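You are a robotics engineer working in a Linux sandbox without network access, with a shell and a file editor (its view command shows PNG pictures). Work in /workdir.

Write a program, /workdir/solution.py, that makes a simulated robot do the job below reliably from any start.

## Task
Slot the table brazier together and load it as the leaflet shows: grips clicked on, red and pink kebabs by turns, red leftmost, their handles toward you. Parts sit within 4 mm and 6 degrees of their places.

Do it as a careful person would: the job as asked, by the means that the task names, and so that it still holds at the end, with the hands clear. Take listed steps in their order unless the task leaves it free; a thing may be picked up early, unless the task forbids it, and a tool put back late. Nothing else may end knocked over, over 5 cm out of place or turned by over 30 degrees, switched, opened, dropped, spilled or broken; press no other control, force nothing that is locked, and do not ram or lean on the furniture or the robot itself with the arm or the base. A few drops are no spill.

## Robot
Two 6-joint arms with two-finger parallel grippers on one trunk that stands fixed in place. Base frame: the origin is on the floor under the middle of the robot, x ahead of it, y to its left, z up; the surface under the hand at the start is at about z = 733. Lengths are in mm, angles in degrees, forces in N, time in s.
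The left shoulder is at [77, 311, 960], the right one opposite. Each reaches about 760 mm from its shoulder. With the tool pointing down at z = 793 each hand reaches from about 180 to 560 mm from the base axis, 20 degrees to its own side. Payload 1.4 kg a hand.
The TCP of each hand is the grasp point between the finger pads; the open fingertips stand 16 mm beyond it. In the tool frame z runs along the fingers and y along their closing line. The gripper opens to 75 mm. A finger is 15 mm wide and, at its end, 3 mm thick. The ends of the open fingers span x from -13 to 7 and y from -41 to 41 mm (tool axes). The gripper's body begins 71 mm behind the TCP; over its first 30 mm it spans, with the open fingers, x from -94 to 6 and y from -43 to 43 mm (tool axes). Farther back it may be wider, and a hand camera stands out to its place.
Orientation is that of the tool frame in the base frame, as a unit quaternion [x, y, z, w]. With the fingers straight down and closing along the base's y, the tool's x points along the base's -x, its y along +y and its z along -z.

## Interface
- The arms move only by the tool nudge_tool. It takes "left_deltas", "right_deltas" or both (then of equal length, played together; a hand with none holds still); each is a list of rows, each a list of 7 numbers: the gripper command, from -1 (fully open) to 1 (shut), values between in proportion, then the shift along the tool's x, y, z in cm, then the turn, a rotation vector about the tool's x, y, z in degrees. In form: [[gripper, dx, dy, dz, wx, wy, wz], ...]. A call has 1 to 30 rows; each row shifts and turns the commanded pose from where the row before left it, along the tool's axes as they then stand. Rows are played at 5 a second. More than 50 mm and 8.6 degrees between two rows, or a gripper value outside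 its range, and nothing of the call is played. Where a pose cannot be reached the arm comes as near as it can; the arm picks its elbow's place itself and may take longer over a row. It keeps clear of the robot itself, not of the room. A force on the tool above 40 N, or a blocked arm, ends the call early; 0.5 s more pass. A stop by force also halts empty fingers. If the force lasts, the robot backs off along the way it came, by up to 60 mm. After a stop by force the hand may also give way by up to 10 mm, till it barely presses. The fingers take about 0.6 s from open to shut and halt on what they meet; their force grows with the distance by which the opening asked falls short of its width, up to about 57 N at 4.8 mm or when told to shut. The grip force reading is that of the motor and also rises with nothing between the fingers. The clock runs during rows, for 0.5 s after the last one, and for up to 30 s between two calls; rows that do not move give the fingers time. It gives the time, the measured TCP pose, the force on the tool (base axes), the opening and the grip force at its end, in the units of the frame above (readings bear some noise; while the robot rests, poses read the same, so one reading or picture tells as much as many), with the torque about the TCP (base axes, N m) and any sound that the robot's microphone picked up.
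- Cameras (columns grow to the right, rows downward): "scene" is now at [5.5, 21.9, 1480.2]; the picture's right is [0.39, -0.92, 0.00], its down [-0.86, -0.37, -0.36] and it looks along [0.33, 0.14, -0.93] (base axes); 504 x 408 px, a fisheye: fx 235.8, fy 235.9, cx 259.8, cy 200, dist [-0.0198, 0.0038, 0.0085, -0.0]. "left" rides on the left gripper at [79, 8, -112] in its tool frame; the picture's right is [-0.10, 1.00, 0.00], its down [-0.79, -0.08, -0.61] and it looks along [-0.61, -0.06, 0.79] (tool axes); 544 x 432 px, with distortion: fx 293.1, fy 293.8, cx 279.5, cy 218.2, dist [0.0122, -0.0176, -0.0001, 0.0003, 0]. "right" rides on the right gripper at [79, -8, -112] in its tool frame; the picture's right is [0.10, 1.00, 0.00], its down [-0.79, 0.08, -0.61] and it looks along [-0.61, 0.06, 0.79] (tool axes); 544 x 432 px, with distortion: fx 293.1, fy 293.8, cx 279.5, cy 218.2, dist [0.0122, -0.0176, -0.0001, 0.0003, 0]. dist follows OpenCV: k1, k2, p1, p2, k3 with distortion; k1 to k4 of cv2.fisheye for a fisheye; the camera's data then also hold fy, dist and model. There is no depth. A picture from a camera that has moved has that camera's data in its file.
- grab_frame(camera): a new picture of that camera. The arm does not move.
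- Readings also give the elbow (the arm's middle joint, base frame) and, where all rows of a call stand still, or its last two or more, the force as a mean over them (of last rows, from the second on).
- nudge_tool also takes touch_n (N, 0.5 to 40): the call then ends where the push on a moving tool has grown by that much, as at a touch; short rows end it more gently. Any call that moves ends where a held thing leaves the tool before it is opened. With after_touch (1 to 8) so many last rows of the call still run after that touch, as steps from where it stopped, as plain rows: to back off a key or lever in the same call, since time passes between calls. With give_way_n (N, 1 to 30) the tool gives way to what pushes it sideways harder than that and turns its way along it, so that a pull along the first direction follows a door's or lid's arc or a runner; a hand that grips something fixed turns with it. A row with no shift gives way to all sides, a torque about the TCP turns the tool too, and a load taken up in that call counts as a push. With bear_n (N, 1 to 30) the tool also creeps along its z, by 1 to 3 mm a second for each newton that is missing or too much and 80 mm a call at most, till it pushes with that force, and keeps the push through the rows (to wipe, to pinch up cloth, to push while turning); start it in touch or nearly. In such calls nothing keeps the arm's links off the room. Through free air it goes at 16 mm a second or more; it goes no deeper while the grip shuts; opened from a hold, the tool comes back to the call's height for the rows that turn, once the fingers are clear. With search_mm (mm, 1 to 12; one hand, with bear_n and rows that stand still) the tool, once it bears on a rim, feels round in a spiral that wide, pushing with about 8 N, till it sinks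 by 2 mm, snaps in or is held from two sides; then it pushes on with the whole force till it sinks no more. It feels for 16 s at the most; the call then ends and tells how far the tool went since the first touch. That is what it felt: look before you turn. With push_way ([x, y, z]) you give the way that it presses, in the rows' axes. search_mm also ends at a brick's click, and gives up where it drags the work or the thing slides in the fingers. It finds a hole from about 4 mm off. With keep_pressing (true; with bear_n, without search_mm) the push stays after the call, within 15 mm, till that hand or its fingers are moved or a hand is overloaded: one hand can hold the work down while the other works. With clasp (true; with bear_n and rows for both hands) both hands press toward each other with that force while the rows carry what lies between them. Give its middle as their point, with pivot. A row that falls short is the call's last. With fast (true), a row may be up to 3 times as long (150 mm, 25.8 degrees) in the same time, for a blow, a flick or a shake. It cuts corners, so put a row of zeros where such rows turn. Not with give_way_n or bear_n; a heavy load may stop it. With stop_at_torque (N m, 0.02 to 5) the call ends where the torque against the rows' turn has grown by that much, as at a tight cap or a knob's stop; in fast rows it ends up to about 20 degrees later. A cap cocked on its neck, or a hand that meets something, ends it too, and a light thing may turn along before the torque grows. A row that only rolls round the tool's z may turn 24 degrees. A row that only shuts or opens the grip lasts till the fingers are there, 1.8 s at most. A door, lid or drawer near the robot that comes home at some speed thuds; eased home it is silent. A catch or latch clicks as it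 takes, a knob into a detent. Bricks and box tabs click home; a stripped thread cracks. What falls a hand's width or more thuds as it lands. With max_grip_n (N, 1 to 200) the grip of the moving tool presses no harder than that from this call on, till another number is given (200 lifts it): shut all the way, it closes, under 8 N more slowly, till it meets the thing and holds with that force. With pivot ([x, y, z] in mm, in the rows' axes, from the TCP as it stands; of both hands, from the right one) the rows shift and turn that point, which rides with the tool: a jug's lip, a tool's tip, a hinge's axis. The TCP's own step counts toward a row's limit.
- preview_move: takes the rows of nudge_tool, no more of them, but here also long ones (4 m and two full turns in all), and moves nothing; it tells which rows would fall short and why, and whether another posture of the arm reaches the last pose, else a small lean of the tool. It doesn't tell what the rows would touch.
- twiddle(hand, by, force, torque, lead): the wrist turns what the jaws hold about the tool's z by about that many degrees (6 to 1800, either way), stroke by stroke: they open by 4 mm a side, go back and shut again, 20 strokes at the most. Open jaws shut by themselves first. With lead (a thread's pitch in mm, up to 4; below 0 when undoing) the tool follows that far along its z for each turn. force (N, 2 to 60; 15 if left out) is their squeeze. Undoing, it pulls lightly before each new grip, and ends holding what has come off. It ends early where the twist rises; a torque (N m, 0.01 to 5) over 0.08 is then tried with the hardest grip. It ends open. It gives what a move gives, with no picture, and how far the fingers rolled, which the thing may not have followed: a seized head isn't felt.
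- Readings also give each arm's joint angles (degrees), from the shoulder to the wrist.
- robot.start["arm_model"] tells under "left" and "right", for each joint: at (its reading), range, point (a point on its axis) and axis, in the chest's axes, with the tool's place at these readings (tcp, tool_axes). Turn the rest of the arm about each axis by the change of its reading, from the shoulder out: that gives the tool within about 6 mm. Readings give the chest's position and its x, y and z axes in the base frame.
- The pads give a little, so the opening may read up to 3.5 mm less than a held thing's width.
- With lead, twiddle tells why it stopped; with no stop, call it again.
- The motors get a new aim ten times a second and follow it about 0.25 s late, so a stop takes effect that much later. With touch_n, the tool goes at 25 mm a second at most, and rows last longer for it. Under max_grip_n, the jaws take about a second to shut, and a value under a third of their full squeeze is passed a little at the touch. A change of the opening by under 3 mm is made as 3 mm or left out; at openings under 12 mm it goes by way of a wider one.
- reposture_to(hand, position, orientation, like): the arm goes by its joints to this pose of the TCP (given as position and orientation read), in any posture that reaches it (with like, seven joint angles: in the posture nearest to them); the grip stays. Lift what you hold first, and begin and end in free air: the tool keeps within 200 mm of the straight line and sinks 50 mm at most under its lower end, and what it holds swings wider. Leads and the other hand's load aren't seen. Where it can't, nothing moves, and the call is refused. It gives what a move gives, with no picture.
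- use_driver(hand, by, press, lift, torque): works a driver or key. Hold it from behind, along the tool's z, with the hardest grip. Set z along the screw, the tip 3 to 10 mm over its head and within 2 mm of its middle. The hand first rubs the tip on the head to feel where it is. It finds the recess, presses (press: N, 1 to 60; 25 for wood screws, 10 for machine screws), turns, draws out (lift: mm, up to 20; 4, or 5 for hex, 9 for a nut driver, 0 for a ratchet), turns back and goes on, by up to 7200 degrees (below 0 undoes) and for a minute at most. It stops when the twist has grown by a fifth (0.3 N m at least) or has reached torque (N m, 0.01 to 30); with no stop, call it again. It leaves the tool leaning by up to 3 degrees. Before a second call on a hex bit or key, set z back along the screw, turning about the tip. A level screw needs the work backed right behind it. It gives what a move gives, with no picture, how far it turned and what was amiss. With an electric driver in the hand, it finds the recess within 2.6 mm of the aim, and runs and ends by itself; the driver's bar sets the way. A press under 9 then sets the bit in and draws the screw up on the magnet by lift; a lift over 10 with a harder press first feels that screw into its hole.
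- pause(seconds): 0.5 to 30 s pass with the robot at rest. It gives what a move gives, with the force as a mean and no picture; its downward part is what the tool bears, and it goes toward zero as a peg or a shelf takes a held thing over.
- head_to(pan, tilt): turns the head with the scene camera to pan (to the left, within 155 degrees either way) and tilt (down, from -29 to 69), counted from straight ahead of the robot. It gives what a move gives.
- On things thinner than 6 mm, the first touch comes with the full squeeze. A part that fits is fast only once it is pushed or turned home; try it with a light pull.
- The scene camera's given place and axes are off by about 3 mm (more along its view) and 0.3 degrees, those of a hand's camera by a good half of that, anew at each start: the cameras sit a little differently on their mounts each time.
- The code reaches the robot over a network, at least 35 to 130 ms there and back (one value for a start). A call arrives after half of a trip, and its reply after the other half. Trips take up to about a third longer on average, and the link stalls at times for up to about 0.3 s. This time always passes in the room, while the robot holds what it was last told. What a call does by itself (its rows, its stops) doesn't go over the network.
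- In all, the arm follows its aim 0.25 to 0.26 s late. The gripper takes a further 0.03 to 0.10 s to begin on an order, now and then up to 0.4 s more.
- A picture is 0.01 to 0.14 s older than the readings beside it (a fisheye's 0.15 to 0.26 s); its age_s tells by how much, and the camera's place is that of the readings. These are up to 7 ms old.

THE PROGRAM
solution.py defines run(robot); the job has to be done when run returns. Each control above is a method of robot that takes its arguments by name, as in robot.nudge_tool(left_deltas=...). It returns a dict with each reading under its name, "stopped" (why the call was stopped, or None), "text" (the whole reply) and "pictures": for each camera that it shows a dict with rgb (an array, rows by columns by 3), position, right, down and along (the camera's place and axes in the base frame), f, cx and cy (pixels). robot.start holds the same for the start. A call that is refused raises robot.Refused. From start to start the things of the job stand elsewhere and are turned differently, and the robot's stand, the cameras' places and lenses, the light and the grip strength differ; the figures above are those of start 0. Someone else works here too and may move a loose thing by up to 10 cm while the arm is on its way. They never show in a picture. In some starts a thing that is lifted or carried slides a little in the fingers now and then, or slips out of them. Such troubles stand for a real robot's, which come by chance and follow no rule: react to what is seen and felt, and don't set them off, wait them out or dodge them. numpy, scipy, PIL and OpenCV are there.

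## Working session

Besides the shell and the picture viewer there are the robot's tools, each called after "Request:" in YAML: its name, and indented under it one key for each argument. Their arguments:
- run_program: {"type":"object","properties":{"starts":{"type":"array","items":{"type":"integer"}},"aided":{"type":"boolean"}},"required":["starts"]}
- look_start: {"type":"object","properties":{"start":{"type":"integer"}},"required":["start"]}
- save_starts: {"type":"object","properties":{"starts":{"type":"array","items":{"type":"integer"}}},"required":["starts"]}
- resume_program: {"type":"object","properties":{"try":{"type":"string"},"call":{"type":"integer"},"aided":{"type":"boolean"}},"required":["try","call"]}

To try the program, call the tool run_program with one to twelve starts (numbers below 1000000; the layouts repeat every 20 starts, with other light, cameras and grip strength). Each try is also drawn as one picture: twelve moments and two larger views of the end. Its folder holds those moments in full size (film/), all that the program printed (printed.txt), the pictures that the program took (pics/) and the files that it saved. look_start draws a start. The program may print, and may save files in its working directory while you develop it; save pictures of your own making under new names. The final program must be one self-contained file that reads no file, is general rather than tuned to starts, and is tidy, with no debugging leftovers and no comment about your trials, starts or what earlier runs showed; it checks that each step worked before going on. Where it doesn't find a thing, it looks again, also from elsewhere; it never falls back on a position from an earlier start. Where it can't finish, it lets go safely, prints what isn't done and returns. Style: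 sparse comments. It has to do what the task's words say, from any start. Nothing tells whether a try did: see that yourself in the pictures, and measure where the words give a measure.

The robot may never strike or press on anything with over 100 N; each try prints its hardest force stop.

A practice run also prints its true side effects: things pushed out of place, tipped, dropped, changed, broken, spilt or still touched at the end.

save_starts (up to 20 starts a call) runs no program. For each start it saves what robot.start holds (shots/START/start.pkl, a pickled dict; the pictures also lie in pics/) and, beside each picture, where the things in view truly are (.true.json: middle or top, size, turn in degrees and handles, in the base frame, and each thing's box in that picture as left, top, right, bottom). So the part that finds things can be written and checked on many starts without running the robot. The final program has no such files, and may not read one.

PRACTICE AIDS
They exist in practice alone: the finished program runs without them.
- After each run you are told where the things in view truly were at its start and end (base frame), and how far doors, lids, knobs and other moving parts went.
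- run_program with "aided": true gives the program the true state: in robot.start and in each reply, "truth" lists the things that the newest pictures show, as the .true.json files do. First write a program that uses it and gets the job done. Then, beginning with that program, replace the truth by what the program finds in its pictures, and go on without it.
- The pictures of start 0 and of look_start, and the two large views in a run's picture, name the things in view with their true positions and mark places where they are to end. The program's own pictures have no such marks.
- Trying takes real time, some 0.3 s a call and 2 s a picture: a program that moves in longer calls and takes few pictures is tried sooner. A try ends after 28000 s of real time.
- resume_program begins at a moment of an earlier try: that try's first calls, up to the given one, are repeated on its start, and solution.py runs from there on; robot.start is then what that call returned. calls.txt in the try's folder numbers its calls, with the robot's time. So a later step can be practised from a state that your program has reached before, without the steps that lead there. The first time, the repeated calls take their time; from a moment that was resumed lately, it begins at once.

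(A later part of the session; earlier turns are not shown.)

Request:
run_program:
  starts: [322,323,324,325,326,327,328,329,330,331]

```text
start 322: the program ran to its end; ended at 957 s after 565 calls; force stops 0; side effects: none; picture: runs/074_start322/film.png
truly, at the start (base frame, mm): brazier base middle [454.0, 22.0, 747.0], turned -91.0 degrees; brazier end plate middle [500.0, 330.0, 801.0], turned -90.0 degrees; notched side plate middle [390.0, 330.0, 776.0], turned -90.0 degrees; brazier end plate middle [630.0, 291.0, 750.0], turned 16.0 degrees; notched side plate middle [445.0, 330.0, 776.0], turned -90.0 degrees; coal grate middle [290.0, 341.0, 749.0], turned 95.0 degrees; charcoal briquette middle [255.0, -1.0, 749.0], turned -130.0 degrees; charcoal briquette middle [251.0, -118.0, 749.0], turned 87.0 degrees; lamb cube kebab middle [434.0, -199.0, 751.0], turned -84.0 degrees; minced kebab middle [444.0, -293.0, 751.0], turned -84.0 degrees; lamb cube kebab middle [439.0, -246.0, 751.0], turned -84.0 degrees; minced kebab middle [458.0, -433.0, 751.0], turned -84.0 degrees; lamb cube kebab middle [453.0, -386.0, 751.0], turned -84.0 degrees; minced kebab middle [449.0, -340.0, 751.0], turned -84.0 degrees; wooden carrying grip middle [236.0, -213.0, 739.0], turned -39.0 degrees; wooden carrying grip middle [243.0, -406.0, 746.0], turned -109.0 degrees
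truly, at the end (base frame, mm): brazier base middle [454.0, 22.0, 747.0], turned -91.0 degrees; brazier end plate middle [454.0, 144.0, 803.0], turned 179.0 degrees; notched side plate middle [388.0, 23.0, 808.0], turned 89.0 degrees; brazier end plate middle [452.0, -100.0, 804.0], turned -1.0 degrees; notched side plate middle [518.0, 21.0, 808.0], turned 89.0 degrees; coal grate middle [454.0, 22.0, 791.0], turned 89.0 degrees; charcoal briquette middle [453.0, -46.0, 795.0], turned -91.0 degrees; charcoal briquette middle [454.0, 90.0, 795.0], turned 89.0 degrees; lamb cube kebab middle [420.0, 41.0, 839.0], turned -91.0 degrees; minced kebab middle [420.0, 3.0, 839.0], turned -91.0 degrees; lamb cube kebab middle [418.0, -35.0, 839.0], turned -91.0 degrees; minced kebab middle [420.0, 79.0, 839.0], turned -90.0 degrees; lamb cube kebab middle [421.0, 117.0, 839.0], turned -91.0 degrees; minced kebab middle [420.0, -72.0, 839.0], turned -91.0 degrees; wooden carrying grip middle [454.0, 144.0, 863.0], turned 180.0 degrees; wooden carrying grip middle [452.0, -99.0, 863.0], turned -1.0 degrees
setback: lost sight of grate
setback: lost sight of grip1
setback: lost sight of grip1
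the brazier is assembled and loaded

start 323: the program ran to its end; ended at 885 s after 511 calls; force stops 0; side effects: none; picture: runs/074_start323/film.png
truly, at the start (base frame, mm): brazier base middle [513.0, 92.0, 747.0], turned -85.0 degrees; brazier end plate middle [550.0, 430.0, 801.0], turned -90.0 degrees; notched side plate middle [440.0, 430.0, 776.0], turned -90.0 degrees; brazier end plate middle [753.0, 437.0, 744.0], turned 102.0 degrees; notched side plate middle [495.0, 430.0, 776.0], turned -90.0 degrees; coal grate middle [335.0, 511.0, 749.0], turned -81.0 degrees; charcoal briquette middle [292.0, 153.0, 749.0], turned -103.0 degrees; charcoal briquette middle [337.0, -21.0, 749.0], turned 74.0 degrees; lamb cube kebab middle [525.0, -166.0, 751.0], turned -92.0 degrees; minced kebab middle [522.0, -260.0, 751.0], turned -92.0 degrees; lamb cube kebab middle [524.0, -213.0, 751.0], turned -92.0 degrees; minced kebab middle [518.0, -401.0, 751.0], turned -92.0 degrees; lamb cube kebab middle [520.0, -354.0, 751.0], turned -92.0 degrees; minced kebab middle [521.0, -307.0, 751.0], turned -92.0 degrees; wooden carrying grip middle [293.0, -122.0, 739.0], turned -77.0 degrees; wooden carrying grip middle [299.0, -209.0, 739.0], turned 103.0 degrees
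truly, at the end (base frame, mm): brazier base middle [498.0, 55.0, 747.0], turned -84.0 degrees; brazier end plate middle [486.0, 176.0, 803.0], turned -174.0 degrees; notched side plate middle [434.0, 48.0, 808.0], turned 96.0 degrees; brazier end plate middle [511.0, -66.0, 803.0], turned -174.0 degrees; notched side plate middle [563.0, 61.0, 808.0], turned 96.0 degrees; coal grate middle [500.0, 55.0, 791.0], turned -84.0 degrees; charcoal briquette middle [506.0, -13.0, 795.0], turned -84.0 degrees; charcoal briquette middle [494.0, 121.0, 795.0], turned 96.0 degrees; lamb cube kebab middle [471.0, -6.0, 839.0], turned -84.0 degrees; minced kebab middle [472.0, -43.0, 839.0], turned -84.0 degrees; lamb cube kebab middle [455.0, 145.0, 839.0], turned -84.0 degrees; minced kebab middle [458.0, 108.0, 839.0], turned -84.0 degrees; lamb cube kebab middle [461.0, 70.0, 839.0], turned -84.0 degrees; minced kebab middle [465.0, 33.0, 839.0], turned -84.0 degrees; wooden carrying grip middle [486.0, 176.0, 863.0], turned -174.0 degrees; wooden carrying grip middle [511.0, -66.0, 863.0], turned 6.0 degrees
the brazier is assembled and loaded

start 324: the program ran to its end; ended at 937 s after 536 calls; force stops 0; side effects: none; picture: runs/074_start324/film.png
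truly, at the start (base frame, mm): brazier base middle [465.0, 123.0, 747.0], turned -91.0 degrees; brazier end plate middle [500.0, 430.0, 801.0], turned -90.0 degrees; notched side plate middle [390.0, 430.0, 776.0], turned -90.0 degrees; brazier end plate middle [630.0, 481.0, 746.0], turned -94.0 degrees; notched side plate middle [445.0, 430.0, 776.0], turned -90.0 degrees; coal grate middle [283.0, 442.0, 749.0], turned 91.0 degrees; charcoal briquette middle [315.0, 184.0, 749.0], turned 100.0 degrees; charcoal briquette middle [272.0, 39.0, 749.0], turned 71.0 degrees; lamb cube kebab middle [463.0, -146.0, 751.0], turned -103.0 degrees; minced kebab middle [441.0, -237.0, 751.0], turned -103.0 degrees; lamb cube kebab middle [452.0, -192.0, 751.0], turned -103.0 degrees; minced kebab middle [409.0, -375.0, 751.0], turned -103.0 degrees; lamb cube kebab middle [420.0, -329.0, 751.0], turned -103.0 degrees; minced kebab middle [430.0, -283.0, 751.0], turned -103.0 degrees; wooden carrying grip middle [223.0, -168.0, 739.0], turned 86.0 degrees; wooden carrying grip middle [216.0, -277.0, 739.0], turned 103.0 degrees
truly, at the end (base frame, mm): brazier base middle [480.0, 84.0, 747.0], turned -86.0 degrees; brazier end plate middle [470.0, 206.0, 803.0], turned -176.0 degrees; notched side plate middle [414.0, 79.0, 808.0], turned 94.0 degrees; brazier end plate middle [488.0, -38.0, 803.0], turned 4.0 degrees; notched side plate middle [544.0, 89.0, 808.0], turned -85.0 degrees; coal grate middle [479.0, 85.0, 791.0], turned 95.0 degrees; charcoal briquette middle [485.0, 16.0, 795.0], turned 94.0 degrees; charcoal briquette middle [475.0, 152.0, 795.0], turned 95.0 degrees; lamb cube kebab middle [437.0, 177.0, 839.0], turned -85.0 degrees; minced kebab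 middle [440.0, 138.0, 839.0], turned -86.0 degrees; lamb cube kebab middle [442.0, 100.0, 839.0], turned -86.0 degrees; minced kebab middle [454.0, -12.0, 839.0], turned -86.0 degrees; lamb cube kebab middle [448.0, 25.0, 839.0], turned -86.0 degrees; minced kebab middle [446.0, 62.0, 839.0], turned -86.0 degrees; wooden carrying grip middle [470.0, 205.0, 863.0], turned -176.0 degrees; wooden carrying grip middle [488.0, -37.0, 863.0], turned 4.0 degrees
the brazier is assembled and loaded

start 325: the program ran to its end; ended at 959 s after 566 calls; force stops 0; side effects: none; picture: runs/074_start325/film.png
truly, at the start (base frame, mm): brazier base middle [483.0, -2.0, 747.0], turned -91.0 degrees; brazier end plate middle [550.0, 330.0, 801.0], turned -90.0 degrees; notched side plate middle [440.0, 330.0, 776.0], turned -90.0 degrees; brazier end plate middle [671.0, 305.0, 745.0], turned -112.0 degrees; notched side plate middle [495.0, 330.0, 776.0], turned -90.0 degrees; coal grate middle [337.0, 457.0, 749.0], turned 88.0 degrees; charcoal briquette middle [307.0, 209.0, 749.0], turned -43.0 degrees; charcoal briquette middle [294.0, -56.0, 749.0], turned -149.0 degrees; lamb cube kebab middle [477.0, -258.0, 751.0], turned -81.0 degrees; minced kebab middle [492.0, -351.0, 751.0], turned -81.0 degrees; lamb cube kebab middle [484.0, -305.0, 751.0], turned -81.0 degrees; minced kebab middle [514.0, -490.0, 751.0], turned -81.0 degrees; lamb cube kebab middle [507.0, -444.0, 751.0], turned -81.0 degrees; minced kebab middle [499.0, -398.0, 751.0], turned -81.0 degrees; wooden carrying grip middle [276.0, -195.0, 739.0], turned -100.0 degrees; wooden carrying grip middle [298.0, -383.0, 739.0], turned -98.0 degrees
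truly, at the end (base frame, mm): brazier base middle [465.0, 7.0, 747.0], turned -77.0 degrees; brazier end plate middle [438.0, 126.0, 803.0], turned -167.0 degrees; notched side plate middle [401.0, -7.0, 808.0], turned 103.0 degrees; brazier end plate middle [491.0, -112.0, 803.0], turned 13.0 degrees; notched side plate middle [528.0, 22.0, 808.0], turned 102.0 degrees; coal grate middle [465.0, 5.0, 791.0], turned 103.0 degrees; charcoal briquette middle [447.0, 74.0, 795.0], turned -77.0 degrees; charcoal briquette middle [480.0, -58.0, 795.0], turned -77.0 degrees; lamb cube kebab middle [426.0, 17.0, 839.0], turned -77.0 degrees; minced kebab middle [418.0, 55.0, 839.0], turned -77.0 degrees; lamb cube kebab middle [409.0, 92.0, 839.0], turned -77.0 degrees; minced kebab middle [453.0, -93.0, 839.0], turned -77.0 degrees; lamb cube kebab middle [443.0, -56.0, 839.0], turned -77.0 degrees; minced kebab middle [436.0, -19.0, 839.0], turned -77.0 degrees; wooden carrying grip middle [491.0, -112.0, 863.0], turned 12.0 degrees; wooden carrying grip middle [438.0, 126.0, 863.0], turned -167.0 degrees
the brazier is assembled and loaded

start 326: the program ran to its end; ended at 883 s after 516 calls; force stops 0; side effects: none; picture: runs/074_start326/film.png
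truly, at the start (base frame, mm): brazier base middle [488.0, 82.0, 747.0], turned -91.0 degrees; brazier end plate middle [500.0, 430.0, 801.0], turned -90.0 degrees; notched side plate middle [390.0, 430.0, 776.0], turned -90.0 degrees; brazier end plate middle [601.0, 370.0, 750.0], turned 76.0 degrees; notched side plate middle [445.0, 430.0, 776.0], turned -90.0 degrees; coal grate middle [287.0, 454.0, 749.0], turned -91.0 degrees; charcoal briquette middle [279.0, 224.0, 749.0], turned -100.0 degrees; charcoal briquette middle [249.0, 109.0, 749.0], turned -126.0 degrees; lamb cube kebab middle [448.0, -150.0, 751.0], turned -91.0 degrees; minced kebab middle [447.0, -244.0, 751.0], turned -91.0 degrees; lamb cube kebab middle [448.0, -197.0, 751.0], turned -91.0 degrees; minced kebab middle [445.0, -385.0, 751.0], turned -91.0 degrees; lamb cube kebab middle [445.0, -338.0, 751.0], turned -91.0 degrees; minced kebab middle [446.0, -291.0, 751.0], turned -91.0 degrees; wooden carrying grip middle [291.0, -44.0, 739.0], turned -136.0 degrees; wooden carrying grip middle [217.0, -283.0, 739.0], turned -33.0 degrees
truly, at the end (base frame, mm): brazier base middle [468.0, 75.0, 747.0], turned -91.0 degrees; brazier end plate middle [469.0, 197.0, 803.0], turned 179.0 degrees; notched side plate middle [403.0, 76.0, 808.0], turned 89.0 degrees; brazier end plate middle [466.0, -47.0, 803.0], turned -1.0 degrees; notched side plate middle [533.0, 74.0, 808.0], turned 89.0 degrees; coal grate middle [468.0, 76.0, 791.0], turned -91.0 degrees; charcoal briquette middle [469.0, 143.0, 795.0], turned -91.0 degrees; charcoal briquette middle [467.0, 8.0, 795.0], turned -91.0 degrees; lamb cube kebab middle [436.0, 171.0, 839.0], turned -91.0 degrees; minced kebab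 middle [432.0, 57.0, 839.0], turned -91.0 degrees; lamb cube kebab middle [432.0, 19.0, 839.0], turned -91.0 degrees; minced kebab middle [435.0, 133.0, 839.0], turned -91.0 degrees; lamb cube kebab middle [433.0, 95.0, 839.0], turned -91.0 degrees; minced kebab middle [433.0, -19.0, 839.0], turned -91.0 degrees; wooden carrying grip middle [466.0, -47.0, 863.0], turned 179.0 degrees; wooden carrying grip middle [469.0, 197.0, 863.0], turned 179.0 degrees
setback: red_kebab1 has slipped out of the fingers
the brazier is assembled and loaded

start 327: the program ran to its end; ended at 1048 s after 586 calls; force stops 0; side effects: none; picture: runs/074_start327/film.png
truly, at the start (base frame, mm): brazier base middle [487.0, 194.0, 747.0], turned -178.0 degrees; brazier end plate middle [500.0, 480.0, 801.0], turned -90.0 degrees; notched side plate middle [390.0, 480.0, 776.0], turned -90.0 degrees; brazier end plate middle [555.0, 480.0, 801.0], turned -90.0 degrees; notched side plate middle [445.0, 480.0, 776.0], turned -90.0 degrees; coal grate middle [267.0, 498.0, 749.0], turned -84.0 degrees; charcoal briquette middle [242.0, 286.0, 749.0], turned 60.0 degrees; charcoal briquette middle [286.0, 174.0, 749.0], turned -96.0 degrees; lamb cube kebab middle [429.0, -104.0, 751.0], turned -73.0 degrees; minced kebab middle [456.0, -194.0, 751.0], turned -73.0 degrees; lamb cube kebab middle [443.0, -149.0, 751.0], turned -73.0 degrees; minced kebab middle [496.0, -329.0, 751.0], turned -73.0 degrees; lamb cube kebab middle [483.0, -284.0, 751.0], turned -73.0 degrees; minced kebab middle [469.0, -239.0, 751.0], turned -73.0 degrees; wooden carrying grip middle [275.0, 77.0, 739.0], turned 93.0 degrees; wooden carrying grip middle [235.0, -214.0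, 739.0], turned 100.0 degrees
truly, at the end (base frame, mm): brazier base middle [458.0, 130.0, 747.0], turned 101.0 degrees; brazier end plate middle [434.0, 250.0, 803.0], turned -169.0 degrees; notched side plate middle [393.0, 117.0, 808.0], turned 101.0 degrees; brazier end plate middle [480.0, 10.0, 803.0], turned -169.0 degrees; notched side plate middle [521.0, 142.0, 808.0], turned 101.0 degrees; coal grate middle [458.0, 130.0, 791.0], turned -79.0 degrees; charcoal briquette middle [471.0, 63.0, 795.0], turned -79.0 degrees; charcoal briquette middle [445.0, 197.0, 795.0], turned -79.0 degrees; lamb cube kebab middle [406.0, 217.0, 839.0], turned -79.0 degrees; minced kebab middle [441.0, 30.0, 839.0], turned -79.0 degrees; lamb cube kebab middle [434.0, 67.0, 839.0], turned -79.0 degrees; minced kebab middle [412.0, 180.0, 839.0], turned -79.0 degrees; lamb cube kebab middle [420.0, 142.0, 839.0], turned -79.0 degrees; minced kebab middle [427.0, 105.0, 839.0], turned -79.0 degrees; wooden carrying grip middle [434.0, 250.0, 863.0], turned -169.0 degrees; wooden carrying grip middle [480.0, 10.0, 863.0], turned -169.0 degrees
the brazier is assembled and loaded

start 328: the program ran to its end; ended at 887 s after 500 calls; force stops 0; side effects: none; picture: runs/074_start328/film.png
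truly, at the start (base frame, mm): brazier base middle [519.0, 0.0, 747.0], turned -78.0 degrees; brazier end plate middle [550.0, 330.0, 801.0], turned -90.0 degrees; notched side plate middle [440.0, 330.0, 776.0], turned -90.0 degrees; brazier end plate middle [668.0, 365.0, 745.0], turned -57.0 degrees; notched side plate middle [495.0, 330.0, 776.0], turned -90.0 degrees; coal grate middle [346.0, 384.0, 749.0], turned -87.0 degrees; charcoal briquette middle [328.0, 198.0, 749.0], turned 99.0 degrees; charcoal briquette middle [316.0, 22.0, 749.0], turned 86.0 degrees; lamb cube kebab middle [535.0, -266.0, 751.0], turned -100.0 degrees; minced kebab middle [519.0, -358.0, 751.0], turned -100.0 degrees; lamb cube kebab middle [527.0, -312.0, 751.0], turned -100.0 degrees; minced kebab middle [496.0, -497.0, 751.0], turned -100.0 degrees; lamb cube kebab middle [503.0, -451.0, 751.0], turned -100.0 degrees; minced kebab middle [511.0, -405.0, 751.0], turned -100.0 degrees; wooden carrying grip middle [304.0, -88.0, 739.0], turned -142.0 degrees; wooden carrying grip middle [278.0, -228.0, 739.0], turned 148.0 degrees
truly, at the end (base frame, mm): brazier base middle [485.0, 15.0, 747.0], turned -88.0 degrees; brazier end plate middle [482.0, 137.0, 803.0], turned -178.0 degrees; notched side plate middle [420.0, 13.0, 808.0], turned 92.0 degrees; brazier end plate middle [488.0, -107.0, 804.0], turned 2.0 degrees; notched side plate middle [550.0, 17.0, 808.0], turned 92.0 degrees; coal grate middle [485.0, 15.0, 791.0], turned -88.0 degrees; charcoal briquette middle [488.0, -53.0, 795.0], turned 92.0 degrees; charcoal briquette middle [483.0, 81.0, 795.0], turned 91.0 degrees; lamb cube kebab middle [452.0, -42.0, 839.0], turned -88.0 degrees; minced kebab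 middle [454.0, -81.0, 839.0], turned -88.0 degrees; lamb cube kebab middle [446.0, 110.0, 839.0], turned -88.0 degrees; minced kebab middle [450.0, 70.0, 839.0], turned -88.0 degrees; lamb cube kebab middle [449.0, 33.0, 839.0], turned -88.0 degrees; minced kebab middle [452.0, -5.0, 839.0], turned -88.0 degrees; wooden carrying grip middle [488.0, -106.0, 863.0], turned 2.0 degrees; wooden carrying grip middle [482.0, 137.0, 863.0], turned -178.0 degrees
the brazier is assembled and loaded

start 329: the program ran to its end; ended at 1183 s after 663 calls; force stops 0; side effects: none; picture: runs/074_start329/film.png
truly, at the start (base frame, mm): brazier base middle [524.0, 94.0, 747.0], turned 172.0 degrees; brazier end plate middle [550.0, 380.0, 801.0], turned -90.0 degrees; notched side plate middle [440.0, 380.0, 776.0], turned -90.0 degrees; brazier end plate middle [701.0, 368.0, 744.0], turned -15.0 degrees; notched side plate middle [495.0, 380.0, 776.0], turned -90.0 degrees; coal grate middle [313.0, 384.0, 749.0], turned -87.0 degrees; charcoal briquette middle [302.0, 96.0, 749.0], turned -4.0 degrees; charcoal briquette middle [398.0, -73.0, 749.0], turned -175.0 degrees; lamb cube kebab middle [500.0, -198.0, 751.0], turned -88.0 degrees; minced kebab middle [503.0, -292.0, 751.0], turned -88.0 degrees; lamb cube kebab middle [501.0, -245.0, 751.0], turned -88.0 degrees; minced kebab middle [507.0, -433.0, 751.0], turned -88.0 degrees; lamb cube kebab middle [506.0, -386.0, 751.0], turned -88.0 degrees; minced kebab middle [504.0, -339.0, 751.0], turned -88.0 degrees; wooden carrying grip middle [293.0, -184.0, 739.0], turned 33.0 degrees; wooden carrying grip middle [311.0, -321.0, 739.0], turned 110.0 degrees
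truly, at the end (base frame, mm): brazier base middle [494.0, 35.0, 747.0], turned -89.0 degrees; brazier end plate middle [492.0, 157.0, 803.0], turned -179.0 degrees; notched side plate middle [429.0, 34.0, 808.0], turned 91.0 degrees; brazier end plate middle [495.0, -87.0, 804.0], turned 1.0 degrees; notched side plate middle [559.0, 36.0, 808.0], turned 91.0 degrees; coal grate middle [493.0, 36.0, 791.0], turned -89.0 degrees; charcoal briquette middle [495.0, -34.0, 795.0], turned -89.0 degrees; charcoal briquette middle [493.0, 103.0, 795.0], turned -89.0 degrees; lamb cube kebab middle [460.0, -23.0, 839.0], turned -89.0 degrees; minced kebab middle [461.0, -60.0, 839.0], turned -89.0 degrees; lamb cube kebab middle [458.0, 54.0, 839.0], turned -89.0 degrees; minced kebab middle [459.0, 92.0, 839.0], turned -89.0 degrees; lamb cube kebab middle [458.0, 130.0, 839.0], turned -89.0 degrees; minced kebab middle [459.0, 15.0, 839.0], turned -89.0 degrees; wooden carrying grip middle [492.0, 157.0, 863.0], turned -179.0 degrees; wooden carrying grip middle [495.0, -87.0, 863.0], turned 1.0 degrees
setback: red_kebab3 has slipped out of the fingers
the brazier is assembled and loaded

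start 330: the program ran to its end; ended at 789 s after 372 calls; force stops 2, the hardest at 40 N; side effects: none; picture: runs/074_start330/film.png
truly, at the start (base frame, mm): brazier base middle [439.0, 113.0, 747.0], turned -93.0 degrees; brazier end plate middle [500.0, 430.0, 801.0], turned -90.0 degrees; notched side plate middle [390.0, 430.0, 776.0], turned -90.0 degrees; brazier end plate middle [652.0, 434.0, 795.0], turned 22.0 degrees; notched side plate middle [445.0, 430.0, 776.0], turned -90.0 degrees; coal grate middle [259.0, 447.0, 749.0], turned -89.0 degrees; charcoal briquette middle [264.0, 214.0, 749.0], turned -97.0 degrees; charcoal briquette middle [273.0, 75.0, 749.0], turned 124.0 degrees; lamb cube kebab middle [468.0, -134.0, 751.0], turned -96.0 degrees; minced kebab middle [459.0, -227.0, 751.0], turned -96.0 degrees; lamb cube kebab middle [463.0, -181.0, 751.0], turned -96.0 degrees; minced kebab middle [444.0, -368.0, 751.0], turned -96.0 degrees; lamb cube kebab middle [449.0, -321.0, 751.0], turned -96.0 degrees; minced kebab middle [454.0, -274.0, 751.0], turned -96.0 degrees; wooden carrying grip middle [269.0, -36.0, 739.0], turned -177.0 degrees; wooden carrying grip middle [249.0, -222.0, 739.0], turned 25.0 degrees
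truly, at the end (base frame, mm): brazier base middle [533.0, 206.0, 747.0], turned -12.0 degrees; brazier end plate middle [415.0, 228.0, 810.0], turned -102.0 degrees; notched side plate middle [511.0, 111.0, 802.0], turned 154.0 degrees; brazier end plate middle [614.0, 168.0, 755.0], turned 76.0 degrees; notched side plate middle [345.0, 63.0, 771.0], turned 96.0 degrees; coal grate middle [259.0, 447.0, 749.0], turned -89.0 degrees; charcoal briquette middle [264.0, 214.0, 749.0], turned -97.0 degrees; charcoal briquette middle [273.0, 75.0, 749.0], turned 124.0 degrees; lamb cube kebab middle [468.0, -134.0, 751.0], turned -96.0 degrees; minced kebab middle [459.0, -227.0, 751.0], turned -96.0 degrees; lamb cube kebab middle [463.0, -181.0, 751.0], turned -96.0 degrees; minced kebab middle [444.0, -368.0, 751.0], turned -96.0 degrees; lamb cube kebab middle [449.0, -321.0, 751.0], turned -96.0 degrees; minced kebab middle [454.0, -274.0, 751.0], turned -96.0 degrees; wooden carrying grip middle [269.0, -36.0, 739.0], turned -177.0 degrees; wooden carrying grip middle [244.0, -221.0, 739.0], turned 29.0 degrees
setback: side_plate1 does not go in
side_plate1 does not sit right
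setback: the hand met something
setback: the move was stopped
setback: side_plate1 has slipped out of the fingers
setback: lost sight of base
setback: lost sight of base
setback: lost sight of base
setback: lost sight of base
setback: lost sight of base
not done: grate, side_plate1, side_plate2, red_kebab1, red_kebab2, red_kebab3, pink_kebab1, pink_kebab2, pink_kebab3, briquette1, briquette2, grip1, grip2

start 331: the program ran to its end; ended at 890 s after 510 calls; force stops 0; side effects: none; picture: runs/074_start331/film.png
truly, at the start (base frame, mm): brazier base middle [528.0, 110.0, 747.0], turned -85.0 degrees; brazier end plate middle [550.0, 430.0, 801.0], turned -90.0 degrees; notched side plate middle [440.0, 430.0, 776.0], turned -90.0 degrees; brazier end plate middle [721.0, 449.0, 744.0], turned -101.0 degrees; notched side plate middle [495.0, 430.0, 776.0], turned -90.0 degrees; coal grate middle [322.0, 449.0, 749.0], turned -92.0 degrees; charcoal briquette middle [309.0, 240.0, 749.0], turned 96.0 degrees; charcoal briquette middle [371.0, 222.0, 749.0], turned -87.0 degrees; lamb cube kebab middle [520.0, -137.0, 751.0], turned -87.0 degrees; minced kebab middle [525.0, -231.0, 751.0], turned -87.0 degrees; lamb cube kebab middle [523.0, -184.0, 751.0], turned -87.0 degrees; minced kebab middle [534.0, -371.0, 751.0], turned -87.0 degrees; lamb cube kebab middle [531.0, -324.0, 751.0], turned -87.0 degrees; minced kebab middle [528.0, -278.0, 751.0], turned -87.0 degrees; wooden carrying grip middle [340.0, -25.0, 739.0], turned -153.0 degrees; wooden carrying grip middle [323.0, -174.0, 746.0], turned -101.0 degrees
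truly, at the end (base frame, mm): brazier base middle [496.0, 79.0, 747.0], turned -80.0 degrees; brazier end plate middle [474.0, 199.0, 803.0], turned 10.0 degrees; notched side plate middle [432.0, 67.0, 808.0], turned 100.0 degrees; brazier end plate middle [517.0, -41.0, 803.0], turned -170.0 degrees; notched side plate middle [560.0, 90.0, 808.0], turned 100.0 degrees; coal grate middle [498.0, 81.0, 791.0], turned -80.0 degrees; charcoal briquette middle [508.0, 12.0, 795.0], turned 100.0 degrees; charcoal briquette middle [484.0, 146.0, 795.0], turned -80.0 degrees; lamb cube kebab middle [471.0, 17.0, 839.0], turned -80.0 degrees; minced kebab middle [465.0, 54.0, 839.0], turned -80.0 degrees; lamb cube kebab middle [446.0, 166.0, 839.0], turned -80.0 degrees; minced kebab middle [453.0, 129.0, 839.0], turned -80.0 degrees; lamb cube kebab middle [457.0, 91.0, 839.0], turned -80.0 degrees; minced kebab middle [480.0, -20.0, 839.0], turned -80.0 degrees; wooden carrying grip middle [517.0, -41.0, 863.0], turned -170.0 degrees; wooden carrying grip middle [474.0, 199.0, 863.0], turned 10.0 degrees
the brazier is assembled and loaded
```

```bash
cd /workdir; python3 dev/measure.py <<'EOF'
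322: 454 22 747 -91; 454 144 803 179; 388 23 808 89; 452 -100 804 -1; 518 21 808 89; 454 22 791 89; 453 -46 795 -91; 454 90 795 89; 420 41 839 -91; 420 3 839 -91; 418 -35 839 -91; 420 79 839 -90; 421 117 839 -91; 420 -72 839 -91; 454 144 863 180; 452 -99 863 -1
323: 498 55 747 -84; 486 176 803 -174; 434 48 808 96; 511 -66 803 -174; 563 61 808 96; 500 55 791 -84; 506 -13 795 -84; 494 121 795 96; 471 -6 839 -84; 472 -43 839 -84; 455 145 839 -84; 458 108 839 -84; 461 70 839 -84; 465 33 839 -84; 486 176 863 -174; 511 -66 863 6
324: 480 84 747 -86; 470 206 803 -176; 414 79 808 94; 488 -38 803 4; 544 89 808 -85; 479 85 791 95; 485 16 795 94; 475 152 795 95; 437 177 839 -85; 440 138 839 -86; 442 100 839 -86; 454 -12 839 -86; 448 25 839 -86; 446 62 839 -86; 470 205 863 -176; 488 -37 863 4
325: 465 7 747 -77; 438 126 803 -167; 401 -7 808 103; 491 -112 803 13; 528 22 808 102; 465 5 791 103; 447 74 795 -77; 480 -58 795 -77; 426 17 839 -77; 418 55 839 -77; 409 92 839 -77; 453 -93 839 -77; 443 -56 839 -77; 436 -19 839 -77; 491 -112 863 12; 438 126 863 -167
326: 468 75 747 -91; 469 197 803 179; 403 76 808 89; 466 -47 803 -1; 533 74 808 89; 468 76 791 -91; 469 143 795 -91; 467 8 795 -91; 436 171 839 -91; 432 57 839 -91; 432 19 839 -91; 435 133 839 -91; 433 95 839 -91; 433 -19 839 -91; 466 -47 863 179; 469 197 863 179
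327: 458 130 747 101; 434 250 803 -169; 393 117 808 101; 480 10 803 -169; 521 142 808 101; 458 130 791 -79; 471 63 795 -79; 445 197 795 -79; 406 217 839 -79; 441 30 839 -79; 434 67 839 -79; 412 180 839 -79; 420 142 839 -79; 427 105 839 -79; 434 250 863 -169; 480 10 863 -169
328: 485 15 747 -88; 482 137 803 -178; 420 13 808 92; 488 -107 804 2; 550 17 808 92; 485 15 791 -88; 488 -53 795 92; 483 81 795 91; 452 -42 839 -88; 454 -81 839 -88; 446 110 839 -88; 450 70 839 -88; 449 33 839 -88; 452 -5 839 -88; 488 -106 863 2; 482 137 863 -178
329: 494 35 747 -89; 492 157 803 -179; 429 34 808 91; 495 -87 804 1; 559 36 808 91; 493 36 791 -89; 495 -34 795 -89; 493 103 795 -89; 460 -23 839 -89; 461 -60 839 -89; 458 54 839 -89; 459 92 839 -89; 458 130 839 -89; 459 15 839 -89; 492 157 863 -179; 495 -87 863 1
331: 496 79 747 -80; 474 199 803 10; 432 67 808 100; 517 -41 803 -170; 560 90 808 100; 498 81 791 -80; 508 12 795 100; 484 146 795 -80; 471 17 839 -80; 465 54 839 -80; 446 166 839 -80; 453 129 839 -80; 457 91 839 -80; 480 -20 839 -80; 517 -41 863 -170; 474 199 863 10
EOF
ls runs/074_start330/pics | wc -l; cut -c1-200 runs/074_start330/calls.txt | sed -n 60,240p
```

```text
322 worst 1.9 mm (pink), 1 deg
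323 worst 3.4 mm (briq), 0 deg
324 worst 2.3 mm (pink), 1 deg
325 worst 3.3 mm (briq), 1 deg
326 worst 1.9 mm (red), 0 deg
327 worst 1.4 mm (side), 0 deg
328 worst 2.0 mm (briq), 1 deg
329 worst 1.4 mm (grate), 0 deg
331 worst 2.8 mm (grate), 0 deg
206
60 136.0 s nudge_tool
61 137.8 s nudge_tool
62 139.1 s nudge_tool
63 140.1 s nudge_tool
64 142.6 s nudge_tool
65 142.7 s grab_frame
66 147.0 s nudge_tool
67 147.1 s grab_frame
68 153.8 s nudge_tool
69 155.7 s nudge_tool
70 155.8 s grab_frame
71 156.1 s grab_frame
72 157.6 s nudge_tool
73 158.6 s nudge_tool
74 159.7 s nudge_tool
75 160.7 s nudge_tool
76 162.6 s nudge_tool
77 163.8 s nudge_tool
78 165.0 s nudge_tool
79 166.0 s nudge_tool
80 168.3 s nudge_tool
81 168.4 s grab_frame
82 175.1 s nudge_tool
83 178.4 s nudge_tool
84 178.6 s grab_frame
85 181.7 s nudge_tool
86 181.9 s grab_frame
87 184.0 s nudge_tool
88 187.7 s nudge_tool
89 187.8 s grab_frame
90 189.0 s nudge_tool
91 191.2 s nudge_tool
92 192.4 s nudge_tool
93 193.5 s nudge_tool
94 196.2 s nudge_tool
95 196.3 s grab_frame
96 202.2 s nudge_tool
97 202.3 s grab_frame
98 203.7 s nudge_tool
99 209.8 s nudge_tool
100 211.6 s nudge_tool
101 211.7 s grab_frame
102 212.2 s grab_frame
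103 213.9 s nudge_tool
104 215.0 s nudge_tool
105 216.0 s nudge_tool
106 217.1 s nudge_tool
107 218.9 s nudge_tool
108 220.1 s nudge_tool
109 221.2 s nudge_tool
110 222.2 s nudge_tool
111 224.0 s nudge_tool
112 225.3 s nudge_tool
113 226.5 s nudge_tool
114 227.9 s nudge_tool
115 230.4 s nudge_tool
116 230.5 s grab_frame
117 237.2 s nudge_tool
118 238.6 s nudge_tool
119 243.0 s nudge_tool
120 243.1 s grab_frame
121 245.2 s nudge_tool
122 246.2 s nudge_tool
123 247.3 s nudge_tool
124 248.5 s nudge_tool
125 249.5 s nudge_tool
126 251.9 s nudge_tool
127 252.0 s grab_frame
128 260.2 s nudge_tool
129 261.0 s nudge_tool
130 261.1 s grab_frame
131 262.6 s nudge_tool
132 269.7 s nudge_tool
133 270.9 s nudge_tool
134 271.1 s grab_frame
135 271.6 s grab_frame
136 273.1 s nudge_tool
137 274.1 s nudge_tool
138 275.1 s nudge_tool
139 276.2 s nudge_tool
140 278.3 s nudge_tool
141 279.5 s nudge_tool
142 279.6 s grab_frame
143 280.9 s nudge_tool
144 282.0 s nudge_tool
145 283.0 s nudge_tool
146 284.8 s nudge_tool
147 286.1 s nudge_tool
148 288.6 s nudge_tool
149 288.7 s grab_frame
150 289.1 s grab_frame
151 290.4 s nudge_tool
152 292.3 s nudge_tool
153 293.5 s nudge_tool
154 293.7 s grab_frame
155 294.9 s nudge_tool
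156 295.9 s nudge_tool
157 297.2 s nudge_tool
158 299.0 s nudge_tool
159 300.3 s nudge_tool
160 302.7 s nudge_tool
161 303.7 s nudge_tool
162 303.9 s grab_frame
163 305.2 s grab_frame
164 306.9 s nudge_tool
165 307.9 s nudge_tool
166 309.0 s nudge_tool
167 310.0 s nudge_tool
168 311.9 s nudge_tool
169 313.1 s nudge_tool
170 313.3 s grab_frame
171 316.1 s nudge_tool
172 317.4 s nudge_tool
173 319.6 s nudge_tool
174 325.4 s nudge_tool
175 330.4 s nudge_tool
176 331.5 s head_to
177 331.7 s grab_frame
178 338.1 s nudge_tool
179 338.2 s grab_frame
180 342.1 s nudge_tool
181 342.2 s grab_frame
182 350.1 s nudge_tool
183 355.7 s nudge_tool
184 355.9 s grab_frame
185 358.4 s nudge_tool
186 365.4 s nudge_tool
187 366.6 s nudge_tool
188 366.7 s grab_frame
189 368.1 s grab_frame
190 369.5 s nudge_tool
191 370.6 s nudge_tool
192 371.6 s nudge_tool
193 372.7 s nudge_tool
194 374.5 s nudge_tool
195 375.7 s nudge_tool
196 375.9 s grab_frame
197 378.0 s nudge_tool
198 379.1 s nudge_tool
199 380.1 s nudge_tool
200 381.9 s nudge_tool
201 383.2 s nudge_tool
202 384.4 s nudge_tool
203 385.6 s nudge_tool
204 386.7 s nudge_tool
205 388.7 s nudge_tool
206 388.9 s grab_frame
207 396.3 s nudge_tool
208 400.8 s nudge_tool
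209 400.9 s grab_frame
210 405.0 s nudge_tool
211 405.1 s grab_frame
212 408.3 s nudge_tool
213 412.3 s nudge_tool
214 412.5 s grab_frame
215 413.9 s nudge_tool
216 415.8 s nudge_tool
217 417.0 s nudge_tool
218 418.1 s nudge_tool
219 420.5 s nudge_tool
220 420.6 s grab_frame
221 423.8 s nudge_tool
222 423.9 s grab_frame
223 425.5 s grab_frame
224 427.0 s nudge_tool
225 428.0 s nudge_tool
226 429.1 s nudge_tool
227 435.7 s nudge_tool
228 437.0 s nudge_tool
229 437.1 s grab_frame
230 439.2 s grab_frame
231 441.2 s nudge_tool
232 442.2 s nudge_tool
233 443.2 s nudge_tool
234 444.3 s nudge_tool
235 446.1 s nudge_tool
236 447.4 s nudge_tool
237 447.5 s grab_frame
238 449.6 s nudge_tool
239 450.7 s nudge_tool
240 451.7 s nudge_tool
```

View /workdir/runs/074_start330/film.png

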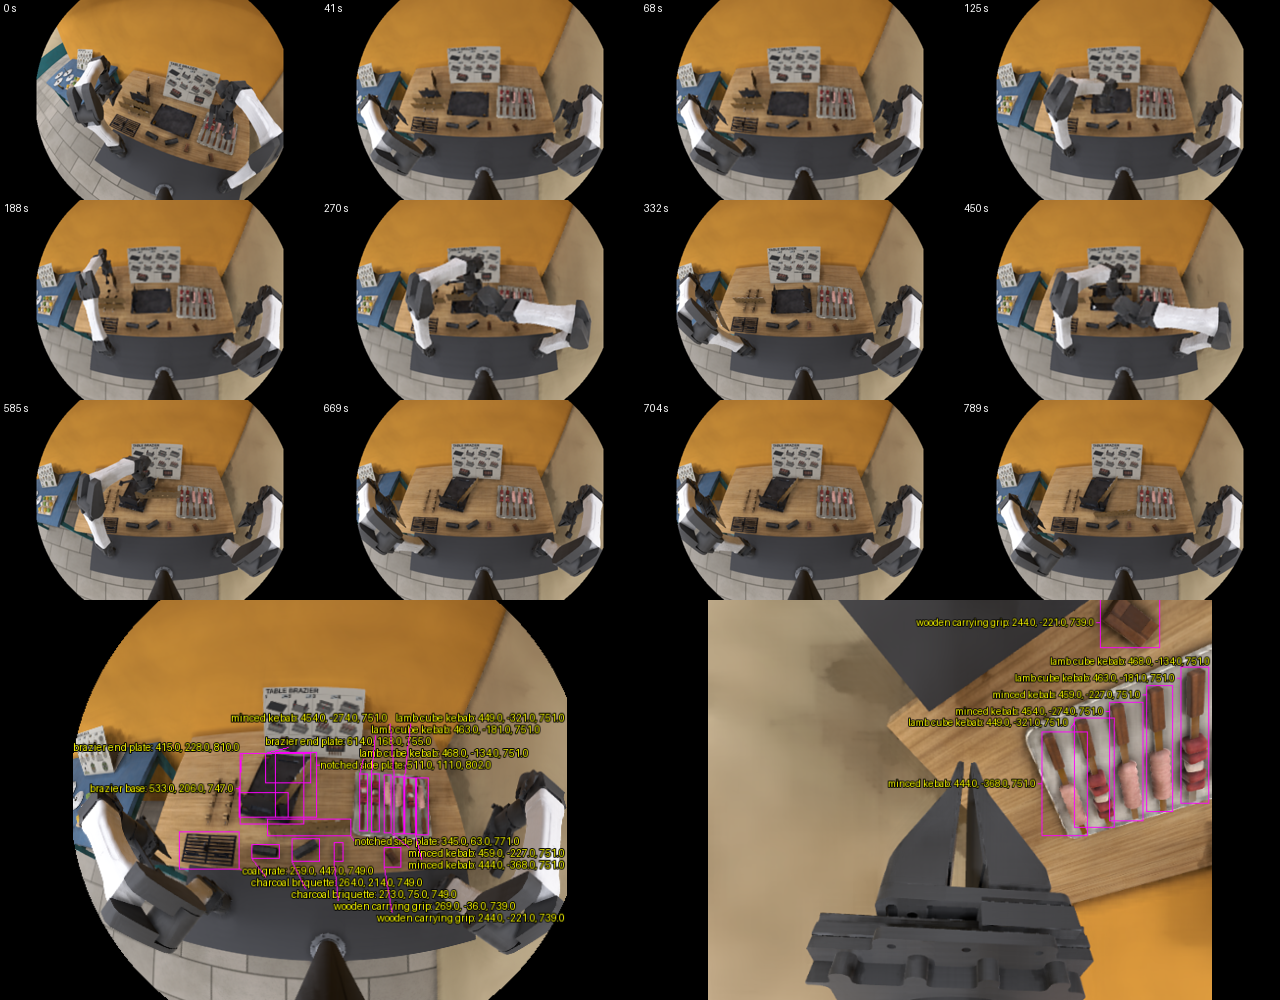

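```bash
cd /workdir; cat dev/mont.py; ls runs/074_start330/pics | grep png | tr '\n' ' '; cut -c1-200 runs/074_start330/calls.txt | grep -n grab | awk '{print $1}' | cut -d: -f1 | tr '\n' ' '
```

```text
# montage of a run's own pictures: RUN n1 n2 ... [-c cols] [-s scale]
import sys,glob,cv2,numpy as np
a=sys.argv[1:]; c=4; s=0.7
if '-c' in a: i=a.index('-c'); c=int(a[i+1]); del a[i:i+2]
if '-s' in a: i=a.index('-s'); s=float(a[i+1]); del a[i:i+2]
run=glob.glob(f'/workdir/runs/{a[0]}*')[0]; fs=sorted(glob.glob(run+'/pics/*.png'),key=lambda f:int(f.split('/')[-1].split('_')[0]))
num=lambda f:int(f.split('/')[-1].split('_')[0])
sel=[]
for x in a[1:]:
    lo,hi=(x.split('-')*2)[:2]; sel+=[f for f in fs if int(lo)<=num(f)<=int(hi)]
ims=[]
for f in sel:
    im=cv2.resize(cv2.imread(f),(int(544*s),int(432*s)),interpolation=cv2.INTER_AREA); cv2.putText(im,f.split('/')[-1][:-4],(4,14),0,0.5,(0,255,255),1); ims.append(im)
while len(ims)%c: ims.append(ims[0]*0)
cv2.imwrite('/workdir/v/o.png',np.vstack([np.hstack(ims[i:i+c]) for i in range(0,len(ims),c)]))
000_left.png 000_right.png 000_scene.png 005_scene.png 008_right.png 010_right.png 013_right.png 015_right.png 018_right.png 020_right.png 024_left.png 027_left.png 030_left.png 032_left.png 035_left.png 037_left.png 044_left.png 046_left.png 049_left.png 051_left.png 055_left.png 071_left.png 075_left.png 082_left.png 084_left.png 088_left.png 089_right.png 100_right.png 104_left.png 106_left.png 110_left.png 116_left.png 119_left.png 123_left.png 124_right.png 140_right.png 145_left.png 153_left.png 156_left.png 161_left.png 162_right.png 169_left.png 177_left.png 178_right.png 182_left.png 191_left.png 192_right.png 199_left.png 207_scene.png 209_right.png 211_right.png 215_left.png 219_left.png 220_right.png 228_left.png 238_right.png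 242_left.png 244_left.png 247_left.png 254_left.png 256_left.png 257_scene.png 263_left.png 264_right.png 271_left.png 279_left.png 280_right.png 287_left.png 308_scene.png 312_left.png 314_left.png 316_left.png 319_left.png 321_left.png 325_left.png 331_left.png 333_left.png 334_scene.png 337_scene.png 340_right.png 342_right.png 345_left.png 346_scene.png 349_scene.png 352_right.png 354_right.png 357_left.png 358_scene.png 361_scene.png 364_right.png 366_right.png 369_left.png 370_scene.png 373_scene.png 376_right.png 378_right.png 381_left.png 382_scene.png 384_left.png 391_left.png 398_left.png 404_left.png 411_left.png 4 6 8 10 12 14 16 19 21 23 25 27 29 34 36 38 40 43 56 59 65 67 70 71 81 84 86 89 95 97 101 102 116 120 127 130 134 135 142 149 150 154 162 163 170 177 179 181 184 188 189 196 206 209 211 214 220 222 223 229 230 237 244 245 252 271 275 277 279 281 283 286 292 294 295 298 301 303 306 307 310 313 315 318 319 322 325 327 330 331 334 337 339 342 343 345 352 359 364 371 
```

```bash
cd /workdir; python3 dev/mont.py 074_start330 156-199 -c 3 -s 1
```

```text
(no output)
```

View /workdir/v/o.png

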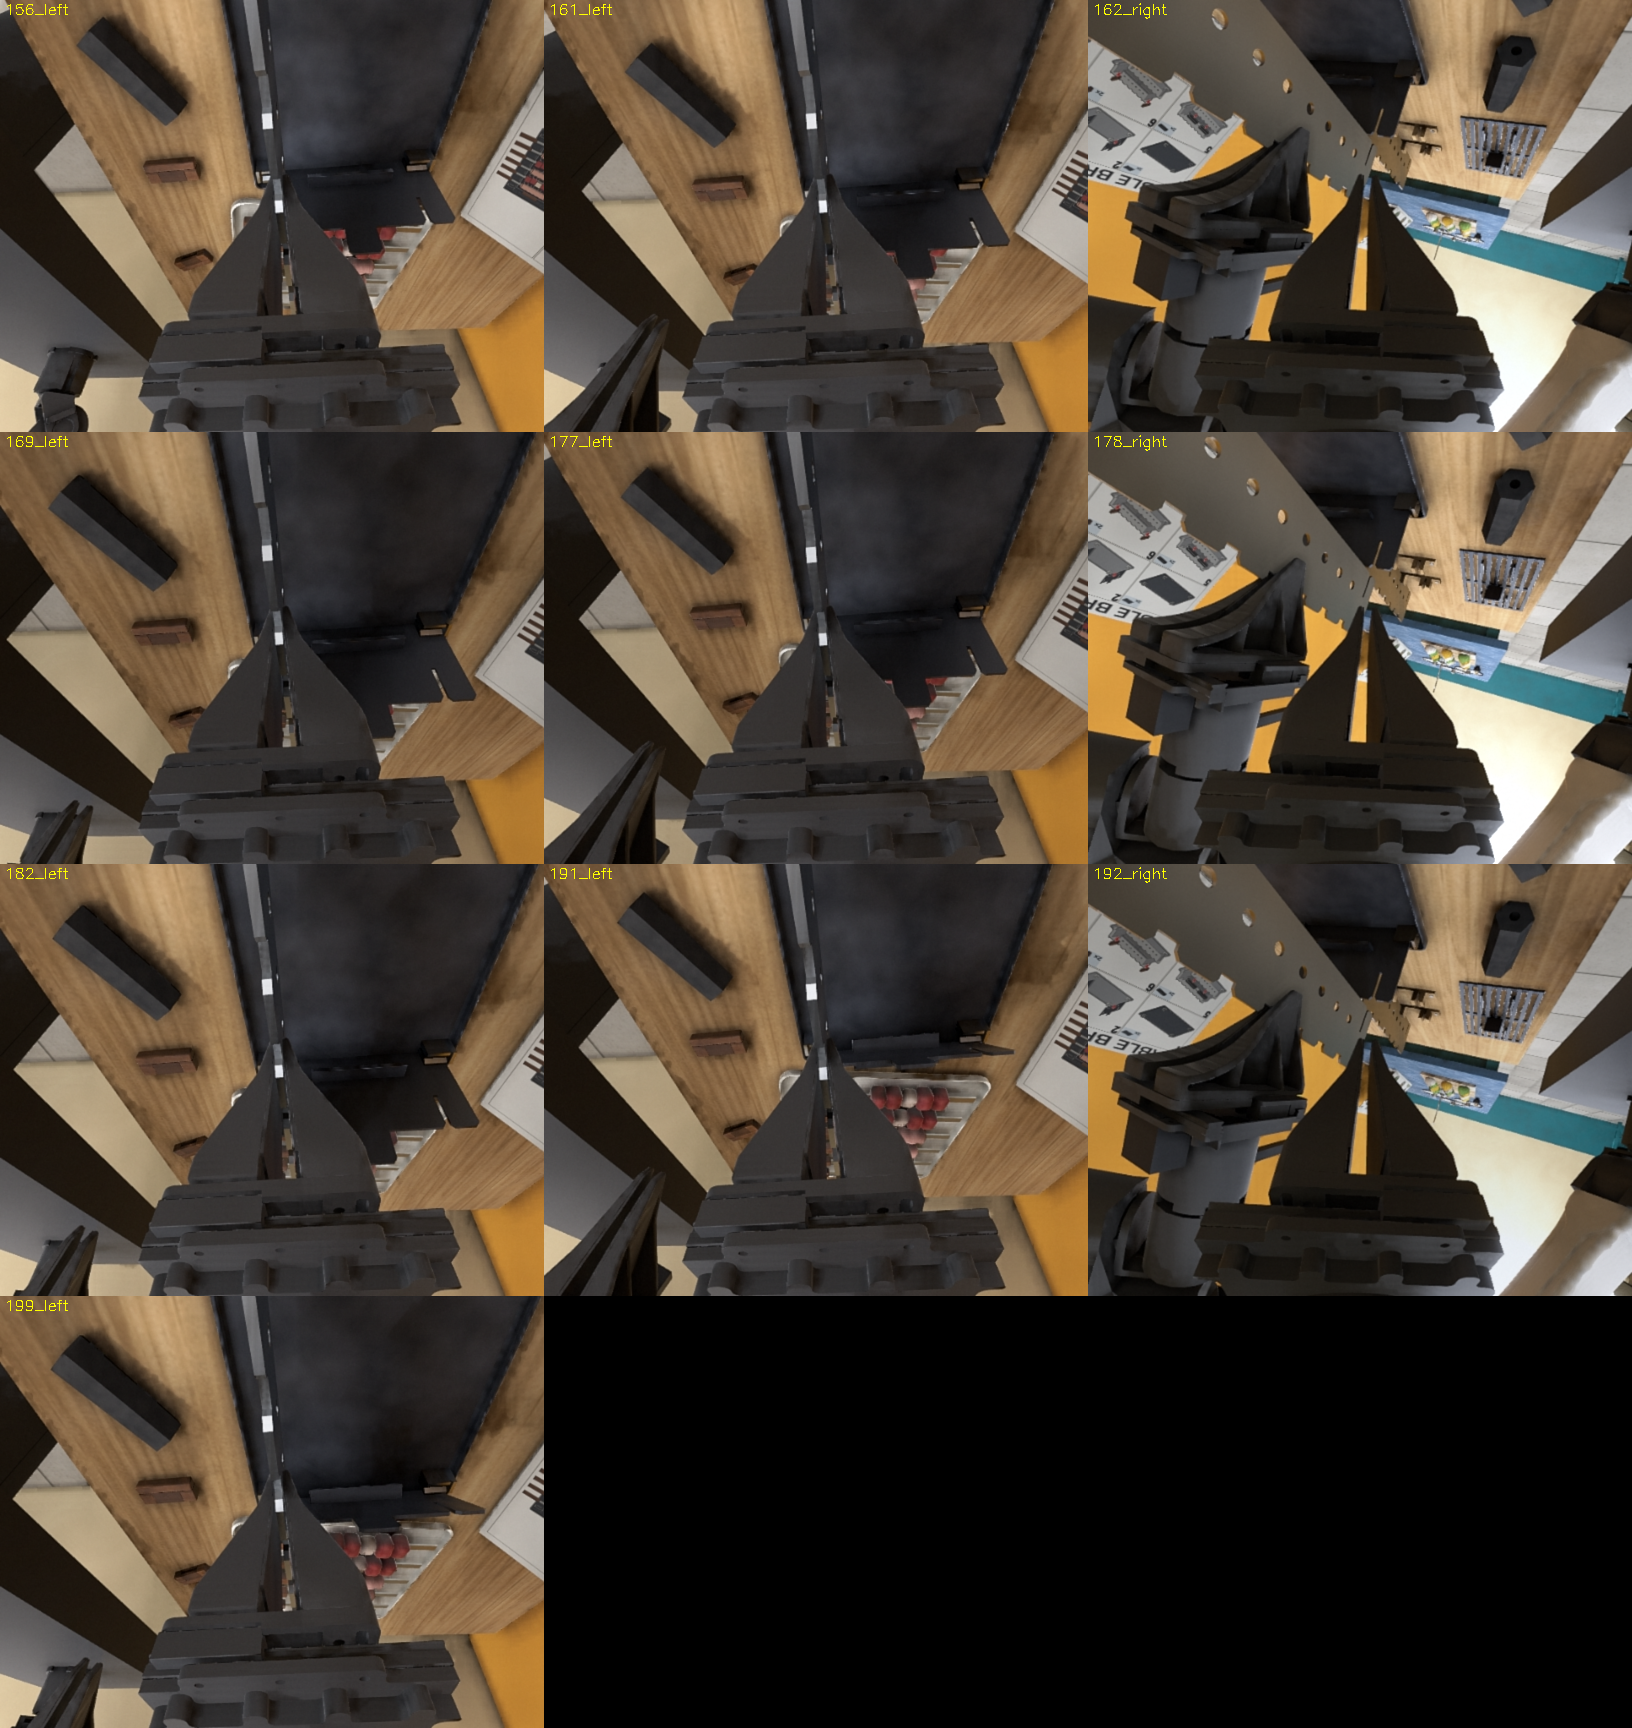

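```bash
cd /workdir; python3 dev/mont.py 074_start330 88 89 100 119 123 124 140 145 207 -c 3 -s 1; cp solution.py bak/solution_074.py; cat > solution.py <<'EOF'
def run(robot):
    r=robot.grab_frame(camera="scene")
    for t in r.get("truth",[]):
        if any(k in str(t) for k in ("plate","base")): print({k:v for k,v in t.items() if k not in ("box",)})
    print(r["left_position"], r["left_orientation"], r["left_wrist_force"])
EOF
```

```text
(no output)
```

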